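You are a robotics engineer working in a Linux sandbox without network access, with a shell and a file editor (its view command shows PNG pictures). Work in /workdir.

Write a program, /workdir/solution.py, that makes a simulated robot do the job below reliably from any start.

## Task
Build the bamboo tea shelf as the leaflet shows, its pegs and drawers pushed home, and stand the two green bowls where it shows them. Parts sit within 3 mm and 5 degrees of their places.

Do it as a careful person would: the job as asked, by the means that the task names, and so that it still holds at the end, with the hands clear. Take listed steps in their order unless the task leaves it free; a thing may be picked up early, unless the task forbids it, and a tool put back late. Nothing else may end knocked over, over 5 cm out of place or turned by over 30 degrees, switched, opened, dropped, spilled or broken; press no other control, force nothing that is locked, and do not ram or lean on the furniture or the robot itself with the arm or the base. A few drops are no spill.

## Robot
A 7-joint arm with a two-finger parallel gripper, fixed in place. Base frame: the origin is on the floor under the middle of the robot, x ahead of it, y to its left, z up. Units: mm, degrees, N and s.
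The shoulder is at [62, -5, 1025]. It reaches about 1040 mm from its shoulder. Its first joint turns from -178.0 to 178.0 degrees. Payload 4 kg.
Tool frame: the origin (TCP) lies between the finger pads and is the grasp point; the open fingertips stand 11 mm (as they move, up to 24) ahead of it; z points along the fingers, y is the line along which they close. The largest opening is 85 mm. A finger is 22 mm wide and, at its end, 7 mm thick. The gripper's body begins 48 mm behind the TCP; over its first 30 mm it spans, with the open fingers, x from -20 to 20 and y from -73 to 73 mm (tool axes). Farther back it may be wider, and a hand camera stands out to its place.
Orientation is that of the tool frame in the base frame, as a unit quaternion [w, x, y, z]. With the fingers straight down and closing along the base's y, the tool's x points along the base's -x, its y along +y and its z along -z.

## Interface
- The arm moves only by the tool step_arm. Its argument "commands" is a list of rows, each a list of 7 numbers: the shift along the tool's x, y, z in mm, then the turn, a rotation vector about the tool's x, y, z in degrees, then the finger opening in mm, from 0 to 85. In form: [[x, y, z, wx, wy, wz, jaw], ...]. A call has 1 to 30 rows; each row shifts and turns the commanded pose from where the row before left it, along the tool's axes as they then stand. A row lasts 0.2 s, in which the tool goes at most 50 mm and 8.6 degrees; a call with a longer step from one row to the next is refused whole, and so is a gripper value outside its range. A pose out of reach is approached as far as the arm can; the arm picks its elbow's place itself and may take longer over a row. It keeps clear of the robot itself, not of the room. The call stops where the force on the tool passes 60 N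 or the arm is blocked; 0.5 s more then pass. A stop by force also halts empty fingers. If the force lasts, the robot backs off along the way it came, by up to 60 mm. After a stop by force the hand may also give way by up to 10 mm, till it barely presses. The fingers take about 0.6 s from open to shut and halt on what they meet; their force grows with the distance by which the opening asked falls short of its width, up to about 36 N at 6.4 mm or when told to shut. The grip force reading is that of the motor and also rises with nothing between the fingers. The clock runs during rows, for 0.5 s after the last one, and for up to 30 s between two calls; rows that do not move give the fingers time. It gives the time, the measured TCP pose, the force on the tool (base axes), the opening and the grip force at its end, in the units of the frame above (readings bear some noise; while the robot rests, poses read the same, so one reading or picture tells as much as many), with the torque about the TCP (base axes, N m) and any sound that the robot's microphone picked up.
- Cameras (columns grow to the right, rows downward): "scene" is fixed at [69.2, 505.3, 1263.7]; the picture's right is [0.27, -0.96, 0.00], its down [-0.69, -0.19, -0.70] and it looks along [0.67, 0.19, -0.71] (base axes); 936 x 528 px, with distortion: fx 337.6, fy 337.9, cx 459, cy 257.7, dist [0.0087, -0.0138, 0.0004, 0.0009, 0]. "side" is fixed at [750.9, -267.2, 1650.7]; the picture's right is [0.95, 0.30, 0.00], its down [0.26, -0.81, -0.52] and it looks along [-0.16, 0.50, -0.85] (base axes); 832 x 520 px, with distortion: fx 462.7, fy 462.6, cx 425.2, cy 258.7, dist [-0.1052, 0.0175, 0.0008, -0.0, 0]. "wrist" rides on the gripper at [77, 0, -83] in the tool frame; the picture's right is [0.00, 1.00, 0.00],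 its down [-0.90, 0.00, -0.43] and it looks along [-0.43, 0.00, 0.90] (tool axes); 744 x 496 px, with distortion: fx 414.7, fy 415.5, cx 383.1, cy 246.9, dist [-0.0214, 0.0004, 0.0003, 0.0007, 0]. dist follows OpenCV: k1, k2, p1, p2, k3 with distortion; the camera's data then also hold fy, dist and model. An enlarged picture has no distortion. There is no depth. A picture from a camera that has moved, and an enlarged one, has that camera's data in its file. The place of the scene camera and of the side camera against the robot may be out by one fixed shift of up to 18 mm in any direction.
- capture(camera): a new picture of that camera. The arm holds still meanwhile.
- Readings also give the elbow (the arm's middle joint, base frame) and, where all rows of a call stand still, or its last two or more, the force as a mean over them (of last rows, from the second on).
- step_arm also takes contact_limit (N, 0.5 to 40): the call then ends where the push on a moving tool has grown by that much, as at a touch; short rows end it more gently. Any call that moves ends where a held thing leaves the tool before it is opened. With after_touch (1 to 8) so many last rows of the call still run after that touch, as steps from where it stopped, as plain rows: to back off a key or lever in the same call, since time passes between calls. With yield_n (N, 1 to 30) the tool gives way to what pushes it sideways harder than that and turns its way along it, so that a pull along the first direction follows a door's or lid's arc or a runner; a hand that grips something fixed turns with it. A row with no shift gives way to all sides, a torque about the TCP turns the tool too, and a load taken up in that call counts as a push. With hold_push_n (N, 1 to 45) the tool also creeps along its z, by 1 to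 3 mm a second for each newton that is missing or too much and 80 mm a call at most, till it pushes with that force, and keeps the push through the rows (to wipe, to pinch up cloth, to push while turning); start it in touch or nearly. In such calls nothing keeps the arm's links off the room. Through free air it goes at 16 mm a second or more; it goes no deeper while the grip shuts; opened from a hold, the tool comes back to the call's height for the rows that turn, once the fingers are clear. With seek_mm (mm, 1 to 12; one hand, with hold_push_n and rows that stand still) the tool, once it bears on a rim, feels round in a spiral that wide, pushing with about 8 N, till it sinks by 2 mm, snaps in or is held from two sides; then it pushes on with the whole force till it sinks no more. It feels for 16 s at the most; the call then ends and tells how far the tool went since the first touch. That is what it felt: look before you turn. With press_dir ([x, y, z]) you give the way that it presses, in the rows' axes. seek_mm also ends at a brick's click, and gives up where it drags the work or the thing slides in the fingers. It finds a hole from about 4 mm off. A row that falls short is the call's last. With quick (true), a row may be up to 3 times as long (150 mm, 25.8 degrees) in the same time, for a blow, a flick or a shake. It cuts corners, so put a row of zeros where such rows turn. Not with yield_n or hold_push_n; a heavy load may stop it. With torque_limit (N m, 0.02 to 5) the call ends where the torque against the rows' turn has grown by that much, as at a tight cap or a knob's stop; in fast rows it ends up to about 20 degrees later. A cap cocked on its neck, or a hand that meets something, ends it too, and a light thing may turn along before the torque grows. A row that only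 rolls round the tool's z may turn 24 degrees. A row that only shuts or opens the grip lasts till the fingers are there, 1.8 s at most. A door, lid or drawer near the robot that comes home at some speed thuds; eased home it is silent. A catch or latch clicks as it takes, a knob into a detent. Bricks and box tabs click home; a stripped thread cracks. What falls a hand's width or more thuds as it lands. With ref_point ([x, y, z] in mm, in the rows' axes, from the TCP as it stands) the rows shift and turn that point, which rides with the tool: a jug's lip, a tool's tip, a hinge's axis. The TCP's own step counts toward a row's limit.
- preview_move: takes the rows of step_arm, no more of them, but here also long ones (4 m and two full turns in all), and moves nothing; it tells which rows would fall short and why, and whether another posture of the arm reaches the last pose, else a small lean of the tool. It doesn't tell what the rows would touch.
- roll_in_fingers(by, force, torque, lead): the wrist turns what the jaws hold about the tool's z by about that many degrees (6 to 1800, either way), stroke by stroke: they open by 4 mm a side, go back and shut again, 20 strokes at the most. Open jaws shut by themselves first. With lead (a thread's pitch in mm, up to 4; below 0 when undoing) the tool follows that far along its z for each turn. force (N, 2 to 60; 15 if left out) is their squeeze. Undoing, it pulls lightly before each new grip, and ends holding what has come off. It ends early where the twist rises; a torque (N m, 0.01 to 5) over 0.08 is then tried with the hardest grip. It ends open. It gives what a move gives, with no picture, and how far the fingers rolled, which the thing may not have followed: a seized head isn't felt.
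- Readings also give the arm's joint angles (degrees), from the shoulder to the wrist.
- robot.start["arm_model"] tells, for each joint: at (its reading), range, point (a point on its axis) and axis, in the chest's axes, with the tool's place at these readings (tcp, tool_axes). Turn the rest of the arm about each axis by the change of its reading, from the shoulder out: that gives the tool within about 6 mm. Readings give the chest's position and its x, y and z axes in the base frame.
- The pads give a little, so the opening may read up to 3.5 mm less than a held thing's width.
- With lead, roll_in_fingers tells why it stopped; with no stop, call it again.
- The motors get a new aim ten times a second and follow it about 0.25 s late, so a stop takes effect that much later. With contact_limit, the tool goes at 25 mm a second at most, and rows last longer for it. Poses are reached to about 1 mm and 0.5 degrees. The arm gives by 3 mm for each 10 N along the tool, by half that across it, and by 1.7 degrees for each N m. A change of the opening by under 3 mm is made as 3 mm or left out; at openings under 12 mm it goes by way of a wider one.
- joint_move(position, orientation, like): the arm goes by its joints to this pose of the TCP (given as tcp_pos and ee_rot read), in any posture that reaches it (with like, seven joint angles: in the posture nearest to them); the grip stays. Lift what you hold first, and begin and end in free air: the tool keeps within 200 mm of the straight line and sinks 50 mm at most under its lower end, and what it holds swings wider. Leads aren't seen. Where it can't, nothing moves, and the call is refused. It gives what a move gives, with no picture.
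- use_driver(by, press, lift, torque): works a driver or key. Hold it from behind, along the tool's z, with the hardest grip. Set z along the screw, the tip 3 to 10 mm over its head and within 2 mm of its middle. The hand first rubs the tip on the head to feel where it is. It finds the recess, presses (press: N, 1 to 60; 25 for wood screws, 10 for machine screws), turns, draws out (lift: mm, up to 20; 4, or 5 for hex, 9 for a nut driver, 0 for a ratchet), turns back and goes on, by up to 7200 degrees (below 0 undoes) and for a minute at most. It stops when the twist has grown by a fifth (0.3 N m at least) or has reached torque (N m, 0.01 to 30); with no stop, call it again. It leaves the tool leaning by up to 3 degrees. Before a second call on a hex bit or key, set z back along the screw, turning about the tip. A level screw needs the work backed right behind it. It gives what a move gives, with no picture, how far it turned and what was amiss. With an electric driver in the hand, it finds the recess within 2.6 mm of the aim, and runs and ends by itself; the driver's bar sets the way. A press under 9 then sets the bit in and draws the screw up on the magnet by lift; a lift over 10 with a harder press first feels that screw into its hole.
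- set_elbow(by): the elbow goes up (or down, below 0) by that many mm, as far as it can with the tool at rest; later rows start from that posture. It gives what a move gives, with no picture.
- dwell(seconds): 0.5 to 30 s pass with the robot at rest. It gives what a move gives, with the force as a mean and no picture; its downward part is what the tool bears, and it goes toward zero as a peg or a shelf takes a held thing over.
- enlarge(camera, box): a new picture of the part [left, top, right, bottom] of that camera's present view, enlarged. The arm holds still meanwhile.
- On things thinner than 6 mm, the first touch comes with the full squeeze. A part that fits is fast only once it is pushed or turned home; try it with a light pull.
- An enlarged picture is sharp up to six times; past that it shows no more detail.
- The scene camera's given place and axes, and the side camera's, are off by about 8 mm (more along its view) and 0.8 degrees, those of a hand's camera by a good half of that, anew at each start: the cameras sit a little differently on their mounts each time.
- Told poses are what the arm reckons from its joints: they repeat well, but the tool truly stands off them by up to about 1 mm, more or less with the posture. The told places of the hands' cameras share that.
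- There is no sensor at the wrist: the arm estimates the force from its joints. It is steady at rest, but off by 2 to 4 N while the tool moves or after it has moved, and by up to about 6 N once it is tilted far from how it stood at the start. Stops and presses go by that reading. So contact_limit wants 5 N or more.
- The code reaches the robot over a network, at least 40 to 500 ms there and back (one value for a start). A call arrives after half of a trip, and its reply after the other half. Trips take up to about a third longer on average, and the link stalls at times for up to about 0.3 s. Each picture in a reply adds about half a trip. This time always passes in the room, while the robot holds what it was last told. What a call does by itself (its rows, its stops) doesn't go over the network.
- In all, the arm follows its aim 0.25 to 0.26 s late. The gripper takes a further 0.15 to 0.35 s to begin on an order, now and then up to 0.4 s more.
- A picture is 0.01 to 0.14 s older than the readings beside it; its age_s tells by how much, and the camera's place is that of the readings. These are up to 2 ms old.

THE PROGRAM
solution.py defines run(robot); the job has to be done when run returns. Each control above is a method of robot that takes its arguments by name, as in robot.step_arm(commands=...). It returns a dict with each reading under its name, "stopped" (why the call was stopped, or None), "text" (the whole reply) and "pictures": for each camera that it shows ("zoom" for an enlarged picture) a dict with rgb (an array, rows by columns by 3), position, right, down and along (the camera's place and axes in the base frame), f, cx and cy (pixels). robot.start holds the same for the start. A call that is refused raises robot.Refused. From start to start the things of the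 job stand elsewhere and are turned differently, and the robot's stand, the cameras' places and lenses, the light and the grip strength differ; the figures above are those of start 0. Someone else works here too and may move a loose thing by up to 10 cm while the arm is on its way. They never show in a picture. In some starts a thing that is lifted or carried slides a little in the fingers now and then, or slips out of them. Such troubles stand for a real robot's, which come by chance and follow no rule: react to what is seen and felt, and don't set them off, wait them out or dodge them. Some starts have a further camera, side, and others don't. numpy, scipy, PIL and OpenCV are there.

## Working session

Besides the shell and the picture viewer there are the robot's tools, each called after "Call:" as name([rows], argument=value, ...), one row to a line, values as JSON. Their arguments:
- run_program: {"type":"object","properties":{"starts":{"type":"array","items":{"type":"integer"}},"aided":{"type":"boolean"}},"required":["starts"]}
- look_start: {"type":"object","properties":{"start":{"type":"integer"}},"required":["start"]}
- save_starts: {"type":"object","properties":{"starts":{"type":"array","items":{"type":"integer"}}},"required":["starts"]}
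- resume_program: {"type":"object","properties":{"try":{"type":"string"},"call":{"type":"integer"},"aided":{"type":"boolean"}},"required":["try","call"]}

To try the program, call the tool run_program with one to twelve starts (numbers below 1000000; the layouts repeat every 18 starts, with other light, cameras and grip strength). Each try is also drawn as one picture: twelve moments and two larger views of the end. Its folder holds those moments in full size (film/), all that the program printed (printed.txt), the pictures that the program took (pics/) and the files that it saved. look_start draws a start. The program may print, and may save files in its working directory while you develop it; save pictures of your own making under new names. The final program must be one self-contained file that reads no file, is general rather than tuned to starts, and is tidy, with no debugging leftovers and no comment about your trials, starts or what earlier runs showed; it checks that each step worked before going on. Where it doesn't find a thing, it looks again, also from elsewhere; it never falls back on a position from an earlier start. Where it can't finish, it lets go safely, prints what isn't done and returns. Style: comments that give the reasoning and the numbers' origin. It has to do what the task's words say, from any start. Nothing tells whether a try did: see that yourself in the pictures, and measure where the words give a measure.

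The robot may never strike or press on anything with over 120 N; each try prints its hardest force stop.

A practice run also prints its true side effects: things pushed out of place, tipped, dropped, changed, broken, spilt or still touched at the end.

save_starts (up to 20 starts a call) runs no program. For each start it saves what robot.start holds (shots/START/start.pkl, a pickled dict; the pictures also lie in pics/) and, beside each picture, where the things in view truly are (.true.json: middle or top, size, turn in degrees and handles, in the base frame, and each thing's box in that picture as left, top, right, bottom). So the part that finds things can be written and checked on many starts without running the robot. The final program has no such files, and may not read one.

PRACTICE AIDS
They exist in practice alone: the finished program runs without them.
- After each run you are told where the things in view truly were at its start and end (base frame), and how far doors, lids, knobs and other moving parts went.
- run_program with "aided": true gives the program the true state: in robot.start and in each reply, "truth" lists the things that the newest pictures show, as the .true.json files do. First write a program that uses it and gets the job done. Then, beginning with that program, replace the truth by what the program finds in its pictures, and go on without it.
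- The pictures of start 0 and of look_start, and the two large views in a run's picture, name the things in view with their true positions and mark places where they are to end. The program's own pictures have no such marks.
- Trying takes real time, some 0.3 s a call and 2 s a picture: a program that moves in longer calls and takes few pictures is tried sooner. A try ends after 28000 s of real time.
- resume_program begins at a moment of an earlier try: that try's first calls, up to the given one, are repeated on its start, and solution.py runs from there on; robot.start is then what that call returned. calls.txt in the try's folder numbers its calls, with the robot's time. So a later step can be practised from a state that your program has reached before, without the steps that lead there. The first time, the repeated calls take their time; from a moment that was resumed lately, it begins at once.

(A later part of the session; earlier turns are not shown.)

```bash
cd /workdir; wc -l src/*.py dev/*.py; cat src/10_geometry.py src/20_kit.py
```

```text
  197 src/10_geometry.py
  135 src/20_kit.py
  347 src/30_vision.py
  197 src/50_arm.py
   99 src/60_job.py
   38 dev/base0.py
   39 dev/debug.py
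   74 dev/exp1.py
   32 dev/exp2.py
   23 dev/exp3.py
   12 dev/k1.py
   69 dev/lib.py
   13 dev/m1.py
   11 dev/m2.py
   26 dev/m3.py
   29 dev/m4.py
   14 dev/m5.py
   13 dev/m6.py
   14 dev/mont.py
   22 dev/t_find.py
   11 dev/t_leaf.py
 1415 total
import functools
import itertools

import cv2
import numpy as np
from scipy import ndimage
from scipy.spatial import ConvexHull, cKDTree
from scipy.spatial.transform import Rotation

# ------------------------------------------------------------------ poses
# A pose is a 4 x 4 matrix; lengths are mm, angles degrees.

EX, EY, EZ = np.eye(3)


def unit(v):
    v = np.asarray(v, float)
    return v / np.maximum(np.linalg.norm(v, axis=-1, keepdims=True), 1e-12)


def pose(rot=None, at=(0, 0, 0)):
    T = np.eye(4)
    if rot is not None:
        T[:3, :3] = rot
    T[:3, 3] = at
    return T


def shift(x=0.0, y=0.0, z=0.0):
    return pose(None, (x, y, z))


def turn(axis, degrees):
    return pose(Rotation.from_rotvec(unit(axis) * np.radians(degrees)).as_matrix())


def inv(T):
    return pose(T[:3, :3].T, -T[:3, :3].T @ T[:3, 3])


def apply(T, points):
    return np.asarray(points, float) @ T[:3, :3].T + T[:3, 3]


def rotvec(R):
    return np.degrees(Rotation.from_matrix(R[:3, :3]).as_rotvec())


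def small_pose(d):
    """The pose of a shift d[:3] and a rotation vector d[3:]."""
    return pose(Rotation.from_rotvec(np.radians(d[3:])).as_matrix(), d[:3])


def difference(A, B):
    """Shift and rotation vector that lead from pose A to pose B, in A's axes."""
    D = inv(A) @ B
    return np.r_[D[:3, 3], rotvec(D)]


def distance(A, B):
    d = difference(A, B)
    return np.linalg.norm(d[:3]), np.linalg.norm(d[3:])


def blend(path, step):
    """The poses of a path, with more between them so that they lie a step (or a quarter as many degrees) apart."""
    poses = [path[0]]
    for A, B in zip(path, path[1:]):
        d = difference(A, B)
        count = int(max(np.linalg.norm(d[:3]), 4 * np.linalg.norm(d[3:])) / step) + 1
        poses += [A @ small_pose(d * (i + 1) / count) for i in range(count)]
    return poses


def heading(v):
    return np.degrees(np.arctan2(v[1], v[0]))


def lean(T):
    """The angle between a pose's z axis and the vertical."""
    return np.degrees(np.arccos(np.clip(T[2, 2], -1, 1)))


def wrap(degrees):
    return (degrees + 180) % 360 - 180


# ------------------------------------------------------------------ shapes

def box(x0, x1, y0, y1, z0, z1):
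    return np.array(list(itertools.product((x0, x1), (y0, y1), (z0, z1))), float)


def prism(outline, axis, lo, hi):
    """A convex outline, given in the two other axes, drawn out along an axis."""
    return np.vstack([np.insert(np.array(outline, float), axis, end, axis=1) for end in (lo, hi)])


def ring(radius, level, axis=2, centre=(0, 0), sides=32):
    a = np.arange(sides) * 2 * np.pi / sides
    flat = np.c_[np.cos(a), np.sin(a)] * radius + centre
    return np.insert(flat, axis, level, axis=1)


def slotted(x0, x1, y0, y1, z0, z1, slots, y_mid, width, length):
    """A board with through slots across it at the x places `slots`, as boxes."""
    a, b = y_mid - length / 2, y_mid + length / 2
    cuts = [x0] + [x + s * width / 2 for x in slots for s in (-1, 1)] + [x1]
    return [box(x0, x1, y0, a, z0, z1), box(x0, x1, b, y1, z0, z1)] + [
        box(lo, hi, a, b, z0, z1) for lo, hi in zip(cuts[::2], cuts[1::2])]


class Shape:
    """A rigid thing as a union of convex pieces, each with a colour.

    It knows the points along its visible edges (for fitting it to pictures),
    which sight lines it blocks and how near a point is to it.
    """

    def __init__(self, pieces, spacing=2.0, circles=()):
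        self.colours = [c for c, _ in pieces]
        self.pieces = [np.asarray(v, float) for _, v in pieces]
        self.corners = np.vstack(self.pieces)
        self.lo, self.hi = self.corners.min(0), self.corners.max(0)
        self.middle = (self.lo + self.hi) / 2
        self.radius = np.linalg.norm(self.corners - self.middle, axis=1).max()
        hulls = [ConvexHull(v) for v in self.pieces]
        self.planes = [np.unique(np.round(h.equations, 6), axis=0) for h in hulls]
        if spacing:
            self._sample_edges(hulls, spacing, circles)

    def _sample_edges(self, hulls, spacing, circles):
        rows = []
        for hull in hulls:
            for i, simplex in enumerate(hull.simplices):
                for k, j in enumerate(hull.neighbors[i]):
                    n1, n2 = hull.equations[i, :3], hull.equations[j, :3]
                    if j < i or n1 @ n2 > 0.9999:
                        continue
                    a, b = hull.points[np.delete(simplex, k)]
                    count = max(1, int(np.linalg.norm(b - a) / spacing))
                    for t in (np.arange(count) + 0.5) / count:
                        rows.append(np.r_[a + t * (b - a), unit(b - a), n1, n2])
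        rows = np.array(rows)
        # Seams between pieces are no edges: round a true edge the solid fills
        # clearly less, or clearly more, than half a circle.
        a = (np.arange(24) + 0.5) * np.pi / 12
        u, v = rows[:, 6:9], np.cross(rows[:, 3:6], rows[:, 6:9])
        probes = rows[:, None, :3] + 0.2 * (np.cos(a)[:, None] * u[:, None] + np.sin(a)[:, None] * v[:, None])
        filled = (self.gap(probes.reshape(-1, 3)) < 0).reshape(len(rows), -1).mean(1)
        # The facets of a round piece show only where they form its outline.
        facet = (np.sum(rows[:, 6:9] * rows[:, 9:12], 1) > 0.9) & (filled < 0.55)
        keep = facet | (filled < 0.42) | ((filled > 0.58) & (filled < 0.95))
        rows, facet, hollow = rows[keep], facet[keep], filled[keep] > 0.58
        # Sharp edges are eased by about half a millimetre, so they show a little inside the corner.
        rows[:, :3] -= 0.12 * (rows[:, 6:9] + rows[:, 9:12]) * ~(facet | hollow)[:, None]
        for circle in circles:
            along = unit(np.roll(circle, -1, 0) - np.roll(circle, 1, 0))
            rows = np.vstack([rows, np.c_[circle, along, np.zeros((len(circle), 6))]])
            facet, hollow = (np.r_[flag, np.zeros(len(circle), bool)] for flag in (facet, hollow))
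        self.points, self.along = rows[:, :3], rows[:, 3:6]
        self.normal_a, self.normal_b = rows[:, 6:9], rows[:, 9:12]
        self.facet, self.hollow = facet, hollow

    @staticmethod
    def union(placed):
        """One shape out of several, each at a pose."""
        whole = Shape([(c, apply(T, v)) for shape, T in placed for c, v in zip(shape.colours, shape.pieces)], 0)
        whole.points = np.vstack([apply(T, shape.points) for shape, T in placed])
        for name in ("along", "normal_a", "normal_b"):
            setattr(whole, name, np.vstack([getattr(shape, name) @ T[:3, :3].T for shape, T in placed]))
        for name in ("facet", "hollow"):
            setattr(whole, name, np.concatenate([getattr(shape, name) for shape, _ in placed]))
        return whole

    def gap(self, points):
        """How far points lie outside (below 0: inside); near corners it errs low."""
        return np.min([(points @ p[:, :3].T + p[:, 3]).max(1) for p in self.planes], axis=0)

    def blocks(self, points, eye, grow=-0.2):
        """Which of the lines from points to the eye pass through the shape."""
        rays = eye - points
        t = np.clip(np.sum((self.middle - points) * rays, 1) / np.sum(rays * rays, 1), 0, 1)
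        near = np.linalg.norm(points + t[:, None] * rays - self.middle, axis=1) < self.radius + 2 * max(grow, 0)
        hit = np.zeros(len(points), bool)
        if not near.any():
            return hit
        points, rays = points[near], rays[near]
        for p in self.planes:
            height, rate = points @ p[:, :3].T + p[:, 3] - grow, rays @ p[:, :3].T
            rate = np.where(np.abs(rate) < 1e-9, 1e-9, rate)
            cross = -height / rate
            enter = np.where(rate < 0, cross, 0).max(1).clip(0)
            leave = np.where(rate > 0, cross, 1).min(1)
            hit[near] |= enter < leave
        return hit

# ------------------------------------------------------------------ the kit
# Sizes are measured on the parts; places are taken from the leaflet's drawings.
# Each part's frame is the shelf's as it is built: x to the right seen from the
# front, y to the back, z up, with the origin on the face that the part rests on.

BAMBOO, WALNUT, GREEN, BRASS, GREY = range(5)

SLOT_W, SLOT_L = 11.0, 31.0
LOW_X = (-115.0, 0.0, 115.0)      # the short uprights along the plinth
TALL_X = (-90.0, 30.0)            # the tall uprights along the long board
ROW_Y = 10.0                      # the row of slots, behind the plinth's middle
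SHEET = turn(EX, 60.5)            # the leaflet's sheet, which leans back on its stand


def tenon(z_root, z_end):
    """A 30 x 10 mm tenon, its two narrow sides chamfered at the end."""
    z_bevel = z_end - np.sign(z_end - z_root) * 1.5
    return prism([(-15, z_root), (15, z_root), (15, z_bevel), (13.5, z_end), (-13.5, z_end), (-15, z_bevel)], 0, -5, 5)


def coloured(colour, pieces):
    return [(colour, piece) for piece in pieces]


def knob(radius_a, y_a, radius_b, y_b):
    return np.vstack([ring(r, y, 1, (0, 22.5), 16) for r, y in ((radius_a, y_a), (radius_b, y_b))])


SHAPES = {
    "plinth": Shape(coloured(WALNUT, slotted(-138, 138, -45, 45, 0, 20, LOW_X, ROW_Y, SLOT_W, SLOT_L)
                             + [box(-138, 138, 39, 45, 20, 30)]), 3.0),
    "short upright": Shape(coloured(BAMBOO, [box(-5, 5, -28, 28, 0, 44), tenon(0, -9), tenon(44, 53)])),
    "tall upright": Shape(coloured(BAMBOO, [
        box(-5, 5, -28, 28, 0, 70), tenon(0, -9), box(-5, 5, -15, 15, 70, 79.5),
        box(-5, 5, -15, -4.7, 79.5, 89.3), box(-5, 5, 4.7, 15, 79.5, 89.3), tenon(89.3, 100)])),
    "long board": Shape(coloured(BAMBOO, slotted(-130, 130, -28, 28, 0, 10, sorted(LOW_X + TALL_X), 0, SLOT_W, SLOT_L)), 3.0),
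    "short board": Shape(coloured(BAMBOO, slotted(-88, 88, -28, 28, 0, 10, (-60, 60), 0, SLOT_W, SLOT_L)), 3.0),
    "peg": Shape(coloured(WALNUT, [
        box(-15, 0, -8, 8, 0, 17),
        prism([(0, -4), (26, -4), (32, -2.5), (32, 2.5), (26, 4), (0, 4)], 2, 0, 8)]), 1.0),
    "drawer": Shape([(WALNUT, box(-51.5, 51.5, -28, -23, 3, 43))] + coloured(BAMBOO, [
        box(-51.5, 51.5, -28, 28, 0, 3), box(-51.5, 51.5, 24.5, 28, 3, 42),
        box(-51.5, -48, -23, 24.5, 3, 42), box(48, 51.5, -23, 24.5, 3, 42)]) + coloured(BRASS, [
        knob(4, -28, 4, -33), knob(4, -33, 7, -36), knob(7, -36, 7, -45)])),
    "bowl": Shape(coloured(GREEN, [np.vstack([ring(15.5, 0), ring(15.5, 4)]), np.vstack([ring(15.5, 4), ring(25, 32)])]),
                  circles=[ring(22.5, 32, sides=48)]),
    # The two grey boards that the parts come on; each has its origin on the table under its middle.
    "rack": Shape(coloured(GREY, [box(-130, 130, -145, 145, 0, 8), box(-111, 111, -19, 39, 8, 18)]), 4.0),
    "mat": Shape(coloured(GREY, [box(-135, 135, -145, 145, 0, 8)]), 4.0),
    # The leaflet with its stand, the origin in the middle of its lower edge. It is found by its largest
    # drawing, the shelf from above.
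    "leaflet": Shape(coloured(GREY, [prism([(0, 0), (151, 267), (195, 267), (195, 0)], 0, -212, 212)]), 0),
    "drawing": Shape([(colour, apply(SHEET, piece)) for colour, piece in (
        (WALNUT, box(8, 191, 18, 78, -0.6, 0)), (BAMBOO, box(13.5, 185.5, 36, 73.5, 0, 0.6)),
        (GREEN, box(70, 90, 45, 65, 0, 0.3)))], 3.0, [apply(SHEET, ring(16.5, 0.7, centre=(x, 55))) for x in (79.5, 158)]),
}
FIXTURES = ("rack", "mat", "leaflet")

# How many of each there are, the large ones first: what they cover need not be searched again.
LOOSE = {"long board": 1, "short board": 1, "tall upright": 2, "drawer": 2, "short upright": 3, "bowl": 2, "peg": 2}

SAME = np.eye(4)


def flipped(height):
    return shift(z=height) @ turn(EX, 180)


# The turns after which a part looks and fits the same.
TWINS = {
    "short upright": [a @ b for a in (SAME, turn(EZ, 180)) for b in (SAME, flipped(44))],
    "tall upright": [SAME, turn(EZ, 180)],
    "long board": [SAME, flipped(10)],
    "short board": [a @ b for a in (SAME, turn(EZ, 180)) for b in (SAME, flipped(10))],
    "bowl": [turn(EZ, a) for a in range(0, 360, 15)],
}

# The ways in which a part can lie: first as it is built, then as it may come to rest after a fall.
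RESTS = {
    "short upright": [SAME, turn(EY, 90)],
    "tall upright": [SAME, turn(EY, 90)],
    "peg": [SAME, turn(EX, 90), turn(EX, -90), turn(EX, 180), turn(EY, -90)],
    "drawer": [SAME, turn(EX, -90), turn(EX, 180), turn(EY, 90), turn(EY, -90)],
    "bowl": [SAME, turn(EX, 180), turn(EX, 71)],
}


# ------------------------------------------------------------------ the hand

CAMERA_IN_TOOL = pose(np.array([[0, 1, 0], [-0.903, 0, -0.429], [-0.429, 0, 0.903]]).T, (77, 0, -83.3))


def tip_reach(gap):
    """How far the fingertips stand ahead of the TCP: 11 mm open, 24 mm nearly shut,
    on the arc of the fingers' 57 mm links."""
    return np.sqrt(57.15 ** 2 - (gap / 2 - 5.4) ** 2) - 33.0


def finger_pieces(gap):
    g, tip = gap / 2, tip_reach(gap)
    one = [box(-11, 11, g, g + 7, tip - 38, tip),
           prism([(g + 7, tip - 3), (g + 12, tip - 7), (g + 17, tip - 34), (g + 30, tip - 46), (g + 30, tip - 58),
                  (g + 1, tip - 52), (g + 1, tip - 38)], 0, -11, 11),
           prism([(g + 2, tip - 46), (g + 8, tip - 39), (g + 32, tip - 49), (g + 34, tip - 60),
                  (42 + 0.7 * g, -100), (8, -100)], 0, -20, 20)]
    return one + [piece * (1, -1, 1) for piece in one]


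def finger_shape(gap):
    return Shape(coloured(GREY, finger_pieces(gap)), 0)


def skin(pieces, spacing):
    """Points about `spacing` apart all over the surfaces of convex pieces."""
    points = []
    for piece in pieces:
        for a, b, c in piece[ConvexHull(piece).simplices]:
            n = int(max(np.linalg.norm(b - a), np.linalg.norm(c - a), np.linalg.norm(c - b)) / spacing) + 1
            i, j = np.nonzero(np.add.outer(np.arange(n + 1), np.arange(n + 1)) <= n)
            points.append(a + np.outer(i / n, b - a) + np.outer(j / n, c - a))
    points = np.vstack(points)
    return points[np.unique(np.round(points / (0.7 * spacing)), axis=0, return_index=True)[1]]


# The gripper's body, the wrist behind it, and the hand camera on its bracket.
HAND_BODY = skin([box(-20, 20, -40, 40, -80, -48), np.vstack([ring(40, -78, sides=12), ring(50, -310, sides=12)]),
                  box(45, 110, -25, 25, -125, -68), box(30, 90, -48, 48, -205, -135)], 10)


@functools.lru_cache(None)
def hand_points(gap):
    """Points on the whole hand with the fingers that far open, in the tool's axes."""
    pieces = finger_pieces(gap)
    return np.vstack([skin(pieces[0::3], 3.5), skin(pieces[1::3], 5), skin(pieces[2::3], 9), HAND_BODY])
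```

```bash
cd /workdir; cat src/30_vision.py
```

```text
# ------------------------------------------------------------------ pictures

class Lens:
    """What a camera's pictures share: the correction of its told place and axes, and its colour cast."""

    def __init__(self):
        self.fix, self.cast = np.eye(4), np.zeros(2)

    def balance(self, views):
        """The brighter half of a picture from high up is mostly the grey table."""
        self.cast = np.median([np.median(v.hue[v.brightness > np.median(v.brightness)], 0) for v in views], 0)


class View:
    """One picture with its camera. A hand camera's view also knows the tool's pose and the fingers."""

    def __init__(self, picture, lens, tool=None, gap=None):
        self.rgb = np.ascontiguousarray(picture["rgb"][:, :, :3])
        self.height, self.width = self.rgb.shape[:2]
        self.f = np.array([picture["f"], picture.get("fy", picture["f"])], float)
        self.centre = np.array([picture["cx"], picture["cy"]], float)
        self.dist = np.array(picture.get("dist", np.zeros(5)), float)
        axes = np.array([picture["right"], picture["down"], picture["along"]], float).T
        self.told = pose(Rotation.from_matrix(axes).as_matrix(), picture["position"])
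        self.lens, self.tool = lens, tool
        self.fingers = None if gap is None else finger_shape(gap)
        self.smooth = cv2.GaussianBlur(self.rgb.astype(np.float32), (0, 0), 0.7)
        self.brightness = self.smooth.mean(2)

    def hue(self):
        """Red against blue, and green against both, as log ratios, which shade hardly changes."""
        return np.log(self.smooth + 6) @ np.float32([[1, -0.5], [0, 1], [-1, -0.5]])

    def showing(self, colours):
        """The pixels of any of these colours. Grey lies within 0.12 and 0.03 of the cast; the limits are
        midway between it and the parts' hues, and gloss inside a part counts as the part."""
        warm, green = np.moveaxis(self.hue - self.lens.cast, 2, 0)
        wood = (warm > 0.25) | ((warm > 0.03) & (green < -0.022) & (warm - 3 * green > 0.15))
        kinds = {BAMBOO: (warm > 0.22) & (green > -0.01), WALNUT: wood & (green < 0), BRASS: wood,
                 GREEN: (green - 0.3 * warm > 0.065) & (warm < 0.2) & (self.brightness > 18)}
        mask = np.any([kinds[c] for c in set(colours)], 0).astype(np.uint8)
        mask = cv2.morphologyEx(mask, cv2.MORPH_OPEN, np.ones((3, 3)))
        return ndimage.binary_fill_holes(cv2.morphologyEx(mask, cv2.MORPH_CLOSE, np.ones((3, 3))))

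    def covered(self, things):
        """The pixels on the fingers and on the given shapes at their poses."""
        mask = np.zeros((self.height, self.width), np.uint8)
        for shape, T in things + ([(self.fingers, self.tool)] if self.fingers else []):
            for piece in shape.pieces:
                local = apply(inv(self.pose) @ T, piece)
                if local[:, 2].max() > 10:
                    cv2.fillConvexPoly(mask, cv2.convexHull(np.int32(np.round(self.pixels(local)))), 1)
        return mask

    def edge_distances(self):
        """For each of eight directions, how far each pixel is from an edge that runs about that way."""
        image = np.uint8(60 * np.log(self.smooth / 8 + 1))
        edge = cv2.Canny(image, 14, 30, L2gradient=True) > 0
        dx, dy = (cv2.Sobel(image, cv2.CV_32F, *order) for order in ((1, 0), (0, 1)))
        across = np.arctan2(2 * np.sum(dx * dy, 2), np.sum(dx * dx - dy * dy, 2)) * 4 / np.pi
        return np.array([cv2.distanceTransform(np.uint8(~(edge & (np.abs((across - k) % 8 - 4) < 0.9))), cv2.DIST_L2, 3)
                         for k in range(8)]).astype(np.float16)

    @property
    def pose(self):
        return self.told @ self.lens.fix

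    def pixels(self, local):
        """Pixels of points given in the camera's axes."""
        x, y = (local[..., :2] / np.maximum(local[..., 2:], 1.0)).clip(-2, 2).T
        k1, k2, p1, p2, k3 = self.dist
        r2 = x * x + y * y
        k = 1 + r2 * (k1 + r2 * (k2 + r2 * k3))
        bent = np.array([x * k + 2 * p1 * x * y + p2 * (r2 + 2 * x * x), y * k + p1 * (r2 + 2 * y * y) + 2 * p2 * x * y])
        return bent.T * self.f + self.centre

    def project(self, points):
        return self.pixels(apply(inv(self.pose), points))

    def inside(self, pixels, margin=0):
        return ((pixels >= margin) & (pixels <= np.array([self.width, self.height]) - 1 - margin)).all(-1)

    def rays(self, pixels):
        K = np.array([[self.f[0], 0, self.centre[0]], [0, self.f[1], self.centre[1]], [0, 0, 1]])
        flat = cv2.undistortPoints(np.asarray(pixels, float).reshape(-1, 1, 2), K, self.dist).reshape(-1, 2)
        return np.c_[flat, np.ones(len(flat))] @ self.pose[:3, :3].T

    def on_level(self, pixels, z):
        rays, eye = self.rays(pixels), self.pose[:3, 3]
        return eye + rays * ((z - eye[2]) / np.minimum(rays[:, 2], -1e-3))[:, None]

    def sample(self, image, pixels):
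        shape = pixels.shape[:-1]
        grid = pixels.reshape(shape[0], -1, 2).astype(np.float32)
        out = cv2.remap(image, grid, None, cv2.INTER_LINEAR, borderMode=cv2.BORDER_REPLICATE)
        return out.reshape(shape + image.shape[2:])


class Edges:
    """The edge points of a shape that one view should show, and the picture's edges near them."""

    def __init__(self, view, shape, T, others, reach):
        self.view, self.shape = view, shape
        eye_world = view.pose[:3, 3]
        eye = apply(inv(T), eye_world)
        sight = eye - shape.points
        outline = np.sum(sight * shape.normal_a, 1) * np.sum(sight * shape.normal_b, 1) < 0
        local = apply(inv(view.pose) @ T, shape.points)
        keep = (outline | ~shape.facet) & (local[:, 2] > 20) & view.inside(view.pixels(local), 3)
        index = np.flatnonzero(keep)
        index = index[~shape.blocks(shape.points[index], eye)]
        for other, place, grow in others + ([(view.fingers, view.tool, 1.5)] if view.fingers else []):
            back = inv(place)
            index = index[~other.blocks(apply(back @ T, shape.points[index]), apply(back, eye_world), grow)]
        self.points, self.count = shape.points[index], len(index)
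        if not self.count:
            return
        self.outline, self.hollow = outline[index], shape.hollow[index]
        self.at = view.project(apply(T, self.points))
        step = view.project(apply(T, self.points + 0.5 * shape.along[index])) - self.at
        self.scale = view.f[0] / local[index, 2]
        self.tangent = unit(step)
        self.normal = self.tangent[:, ::-1] * (1, -1)
        # An edge seen end on has no direction, and two that nearly coincide blur into one.
        self.weight = np.where(self.hollow, 0.3, 1.0) * (np.linalg.norm(step, axis=1) > 0.1 * self.scale)
        i, j = cKDTree(self.at).query_pairs(3 + 1.5 * self.scale.mean(), output_type="ndarray").T
        apart = np.abs(np.sum((self.at[i] - self.at[j]) * self.normal[i], 1))
        twin = (apart < 3) & (np.abs(np.sum(self.normal[i] * self.normal[j], 1)) > 0.95) & (
            np.linalg.norm(np.cross(self.points[i] - self.points[j], shape.along[index[i]]), axis=1) > 1.0)
        crowded = np.zeros(self.count, bool)
        crowded[i[twin]] = crowded[j[twin]] = True
        self.weight *= np.where(crowded, np.where(self.outline, 0.4, 0.1), 1.0)
        self._search(reach)

    def _search(self, reach):
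        """Find the colour steps across each edge point: offsets (px) and strengths (0 to 1)."""
        offsets = np.arange(-reach - 1.5, reach + 1.51, 0.5)
        beside = np.array([-1.5, 0, 1.5])
        grid = (self.at[:, None, None] + offsets[None, :, None, None] * self.normal[:, None, None]
                + beside[None, None, :, None] * self.tangent[:, None, None])
        profile = self.view.sample(self.view.smooth, grid).mean(2)
        change = profile[:, 2:] - profile[:, :-2]
        # Shadows and gloss change the brightness alone, so a change of hue counts for more.
        grey = change.mean(2, keepdims=True)
        slope = np.sqrt(grey[..., 0] ** 2 + 4 * np.mean((change - grey) ** 2, 2))
        left, mid, right = slope[:, :-2], slope[:, 1:-1], slope[:, 2:]
        peak = (mid > left) & (mid >= right)
        place = offsets[2:-2] + 0.25 * (left - right) / np.minimum(left - 2 * mid + right, -1e-6)
        level = mid / (0.03 * profile.mean(2)[:, 2:-2] + 1.5)
        strength = np.where(peak, level ** 2 / (1 + level ** 2), 0)
        strength *= np.sqrt(mid / np.maximum(mid.max(1, keepdims=True), 1e-6))
        best = np.argsort(-strength, 1)[:, :5]
        self.found = np.take_along_axis(place, best, 1)
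        self.strength = np.take_along_axis(strength, best, 1)

    def offset(self, T, fix=None):
        """How far across its edge each point has moved with the shape at T."""
        camera = self.view.pose if fix is None else self.view.told @ fix
        return np.sum((self.view.pixels(apply(inv(camera) @ T, self.points)) - self.at) * self.normal, 1)

    def pull(self, offset, sigma):
        """Each point's way to the picture's edges within about sigma, and its trust in that."""
        miss = self.found - offset[:, None]
        like = self.strength * np.exp(-0.5 * (miss / sigma) ** 2)
        total = like.sum(1)
        return (like * miss).sum(1) / np.maximum(total, 1e-9), self.weight * total / (total + 0.15)


def slopes(function, size, step=0.01):
    base = function(np.zeros(size))
    return base, np.array([(function(step * e) - base) / step for e in np.eye(size)]).T


def fit(shape, start, views, spread, others=(), reach=6.0, lens=None):
    """Move a shape till its edges lie on the pictures' edges.

    spread: how far it may be from `start` (three shifts, three turns; its own axes).
    reach: how far (mm) the edges are looked for at first.
    lens: if given, that camera's mounting is fitted too.
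    Returns the pose, the share of its edges that was found, and their number.
    """
    T, others = start.copy(), list(others)
    prior = 1 / np.r_[spread, ([6] * 3 + [1] * 3) if lens else []] ** 2
    size, sets = len(prior), []
    while True:
        sets = []
        for view in views:
            scale = view.f[0] / max(60, np.linalg.norm(apply(T, shape.middle) - view.pose[:3, 3]))
            pixels = max(2.5, reach * scale)
            edges = Edges(view, shape, T, others, pixels)
            if edges.count >= 8:
                def moved(d, e=edges):
                    return e.offset(T @ small_pose(d[:6]), lens.fix @ small_pose(d[6:]) if lens else None)
                sets.append((edges, pixels, slopes(moved, size)[1]))
        if not sets:
            return T, 0.0, 0
        sofar = np.r_[difference(start, T), difference(np.eye(4), lens.fix) if lens else []]
        d = np.zeros(size)
        for narrow in (0.6, 0.6, 0.45, 0.45, 0.3, 0.3):
            A, b = np.diag(prior), -prior * (sofar + d)
            for edges, pixels, J in sets:
                sigma = max(0.8, narrow * pixels)
                way, trust = edges.pull(J @ d, sigma)
                # Points along one edge share their errors: about eight count as one.
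                w = trust / (8 * (0.5 * sigma) ** 2)
                A, b = A + J.T @ (J * w[:, None]), b + J.T @ (w * way)
            d += np.linalg.solve(A, b)
        T = T @ small_pose(d[:6])
        if lens:
            lens.fix = lens.fix @ small_pose(d[6:])
        if reach < 0.7:
            break
        reach *= 0.55
    found = total = 0.0
    for edges, pixels, J in sets:
        close = np.abs(edges.found - (J @ d)[:, None]) < np.maximum(1.0, 0.5 * edges.scale)[:, None]
        found += np.sum(edges.weight * (close * edges.strength > 0.3).any(1))
        total += edges.weight.sum()
    return T, found / max(total, 1e-6), int(total)


# ------------------------------------------------------------------ finding things

def spaced(points, count):
    """The indices of some of the points, spread as widely as they can be."""
    chosen, apart = [], np.linalg.norm(points - points.mean(0), axis=1)
    for _ in range(min(count, len(points))):
        chosen.append(int(apart.argmax()))
        way = np.linalg.norm(points - points[chosen[-1]], axis=1)
        apart = np.minimum(apart, way) if len(chosen) > 1 else way
    return chosen


def carve(views, colours, known, lo, hi, step):
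    """A grid over a box of space: how many views see these colours at each cell; -1 if any sees another.

    Pixels on things that are known already say nothing either way.
    """
    cells = np.stack(np.meshgrid(*[np.arange(a, b, step) for a, b in zip(lo, hi)], indexing="ij"), -1)
    votes = np.zeros(cells.shape[:3], np.int8)
    flat, cells, alive = votes.reshape(-1), cells.reshape(-1, 3), np.arange(votes.size)
    for view in views:
        local = apply(inv(view.pose), cells[alive])
        pixels = view.pixels(local)
        seen = (local[:, 2] > 30) & view.inside(pixels)
        if not seen.any():
            continue
        x, y = np.int32(np.round(pixels[seen])).T
        slack = 0.8 * step * view.f[0] / local[seen, 2]
        covered = cv2.distanceTransform(1 - view.covered(known), cv2.DIST_L2, 3) < 4
        right = view.showing(colours) & ~covered
        near = cv2.distanceTransform(np.uint8(~right), cv2.DIST_L2, 3)[y, x] < slack
        mute = cv2.distanceTransform(np.uint8(~covered), cv2.DIST_L2, 3)[y, x] < slack
        index = alive[seen]
        flat[index[near]] += 1
        flat[index[~near & ~mute]] = -1
        alive = alive[flat[alive] >= 0]
    return votes


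def edge_scores(shape, turns, which, places, views, blur):
    """How well the edges of a shape, turned by turns[which] about its middle at `places`, lie on the pictures'."""
    plain = np.flatnonzero(~shape.hollow & ~shape.facet)
    pick = plain[spaced(shape.points[plain], 70)]
    points, along, a, b = (np.einsum("tij,nj->tni", turns, v[pick]) for v in (
        shape.points - shape.middle, shape.along, shape.normal_a, shape.normal_b))
    good, total = np.zeros(len(places)), np.zeros(len(places))
    for view in views:
        R, eye = view.pose[:3, :3], view.pose[:3, 3]
        rows = np.flatnonzero(view.inside(view.project(places)) & ((places - eye) @ R[:, 2] > 50))
        if not len(rows):
            continue
        t = which[rows]
        sight = points[t] + (places[rows] - eye)[:, None]
        facing = (np.sum(sight * a[t], 2) < 0) | (np.sum(sight * b[t], 2) < 0)
        local, way = (sight @ R).reshape(-1, 3), (along[t] @ R).reshape(-1, 3)
        pixels = view.pixels(local)
        x, y = np.int32(np.round(pixels)).clip(0, (view.width - 1, view.height - 1)).T
        run = way[:, :2] - local[:, :2] * (way[:, 2] / local[:, 2])[:, None]
        direction = np.int32(np.round(np.arctan2(run[:, 1], run[:, 0]) * 8 / np.pi)) % 8
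        miss = np.float32(view.edge_distances[direction, y, x]) * local[:, 2] / view.f[0]
        counts = facing & (view.inside(pixels) & (view.covered([])[y, x] == 0)).reshape(facing.shape)
        good[rows] += np.sum(counts * np.exp(-0.5 * (miss / blur) ** 2).reshape(facing.shape), 1)
        total[rows] += counts.sum(1)
    return good / (total + 20)


def guesses(kind, rests, views, known, lo, hi, step=4.0):
    """Likely poses, the best first, for a part whose lowest point lies in the box from lo to hi."""
    shape = SHAPES[kind]
    rim = shape.radius + 2 * step
    origin = np.array(lo) - (rim, rim, 2 * step)
    votes = carve(views, shape.colours, known, origin, np.array(hi) + (rim, rim, 2 * rim), step)
    cells = np.argwhere(votes >= min(2, len(views)))
    core = np.vstack([v + 2 * unit(v.mean(0) - v) for v in shape.pieces]) - shape.middle
    core = core[spaced(core, 20)]
    count = int(2 * np.pi * shape.radius / step)
    turns, which, places = [], [], []
    for rest in rests:
        foot = origin + step * cells + (0, 0, apply(rest, shape.corners - shape.middle)[:, 2].min())
        fitting = cells[((foot > np.array(lo) - step / 2) & (foot < np.array(hi) + step / 2)).all(1)]
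        for yaw in np.arange(count) * 360 / count:
            R = (turn(EZ, yaw) @ rest)[:3, :3]
            # Two of the twenty points may miss, as at a slot or in a glare; half must be seen.
            left, wrong, right = fitting, np.zeros(len(fitting)), np.zeros(len(fitting))
            for offset in np.int32(np.round(core @ R.T / step)):
                vote = votes[tuple((left + offset).T)]
                wrong, right = wrong + (vote < 0), right + (vote > 0)
                left, wrong, right = left[wrong <= 2], wrong[wrong <= 2], right[wrong <= 2]
            left = left[right > len(core) / 2]
            which += [len(turns)] * len(left)
            places.append(origin + step * left)
            turns.append(R)
    if not which:
        return []
    some = np.random.default_rng(0).permutation(len(which))[:12000]
    turns, which, places = np.array(turns), np.array(which)[some], np.vstack(places)[some]
    scores = edge_scores(shape, turns, which, places, views, 0.6 * step)
    found = []
    while len(found) < 16 and scores.max() > 0.15:
        best = scores.argmax()
        found.append(pose(turns[which[best]], places[best]) @ shift(*-shape.middle))
        # Poses that differ by little, or only by a twin turn, would end in the same fit.
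        alike = np.max([np.einsum("tij,ij->t", turns, (found[-1] @ twin)[:3, :3]) for twin in TWINS.get(kind, [SAME])], 0) > 2.8
        scores[alike[which] & (np.linalg.norm(places - places[best], axis=1) < 0.3 * shape.radius + 2 * step)] = 0
    return found


def best_views(views, point, count):
    """The views that have a point nearest and most nearly in their middle."""
    local = np.array([apply(inv(v.pose), point) for v in views])
    cost = np.linalg.norm(local, axis=1) ** 3 / np.maximum(local[:, 2], 1) ** 2
    return [views[i] for i in np.argsort(cost)[:count] if views[i].inside(views[i].project(point), -60)]


def find(kind, rests, views, known, lo, hi, step=4.0):
    """The best fit of a part in a box of space: its pose and the share of its edges that was seen."""
    shape, best = SHAPES[kind], (None, 0.0)
    for T in guesses(kind, rests, views, [(s, at) for s, at, _ in known], lo, hi, step)[:5]:
        near = best_views(views, apply(T, shape.middle), 4)
        T, share, count = fit(shape, T, near, [2 * step] * 3 + [400 / shape.radius] * 3, known, 1.5 * step)
        share *= count / (count + 10)
        if share > best[1]:
            best = T, share
    return best
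```

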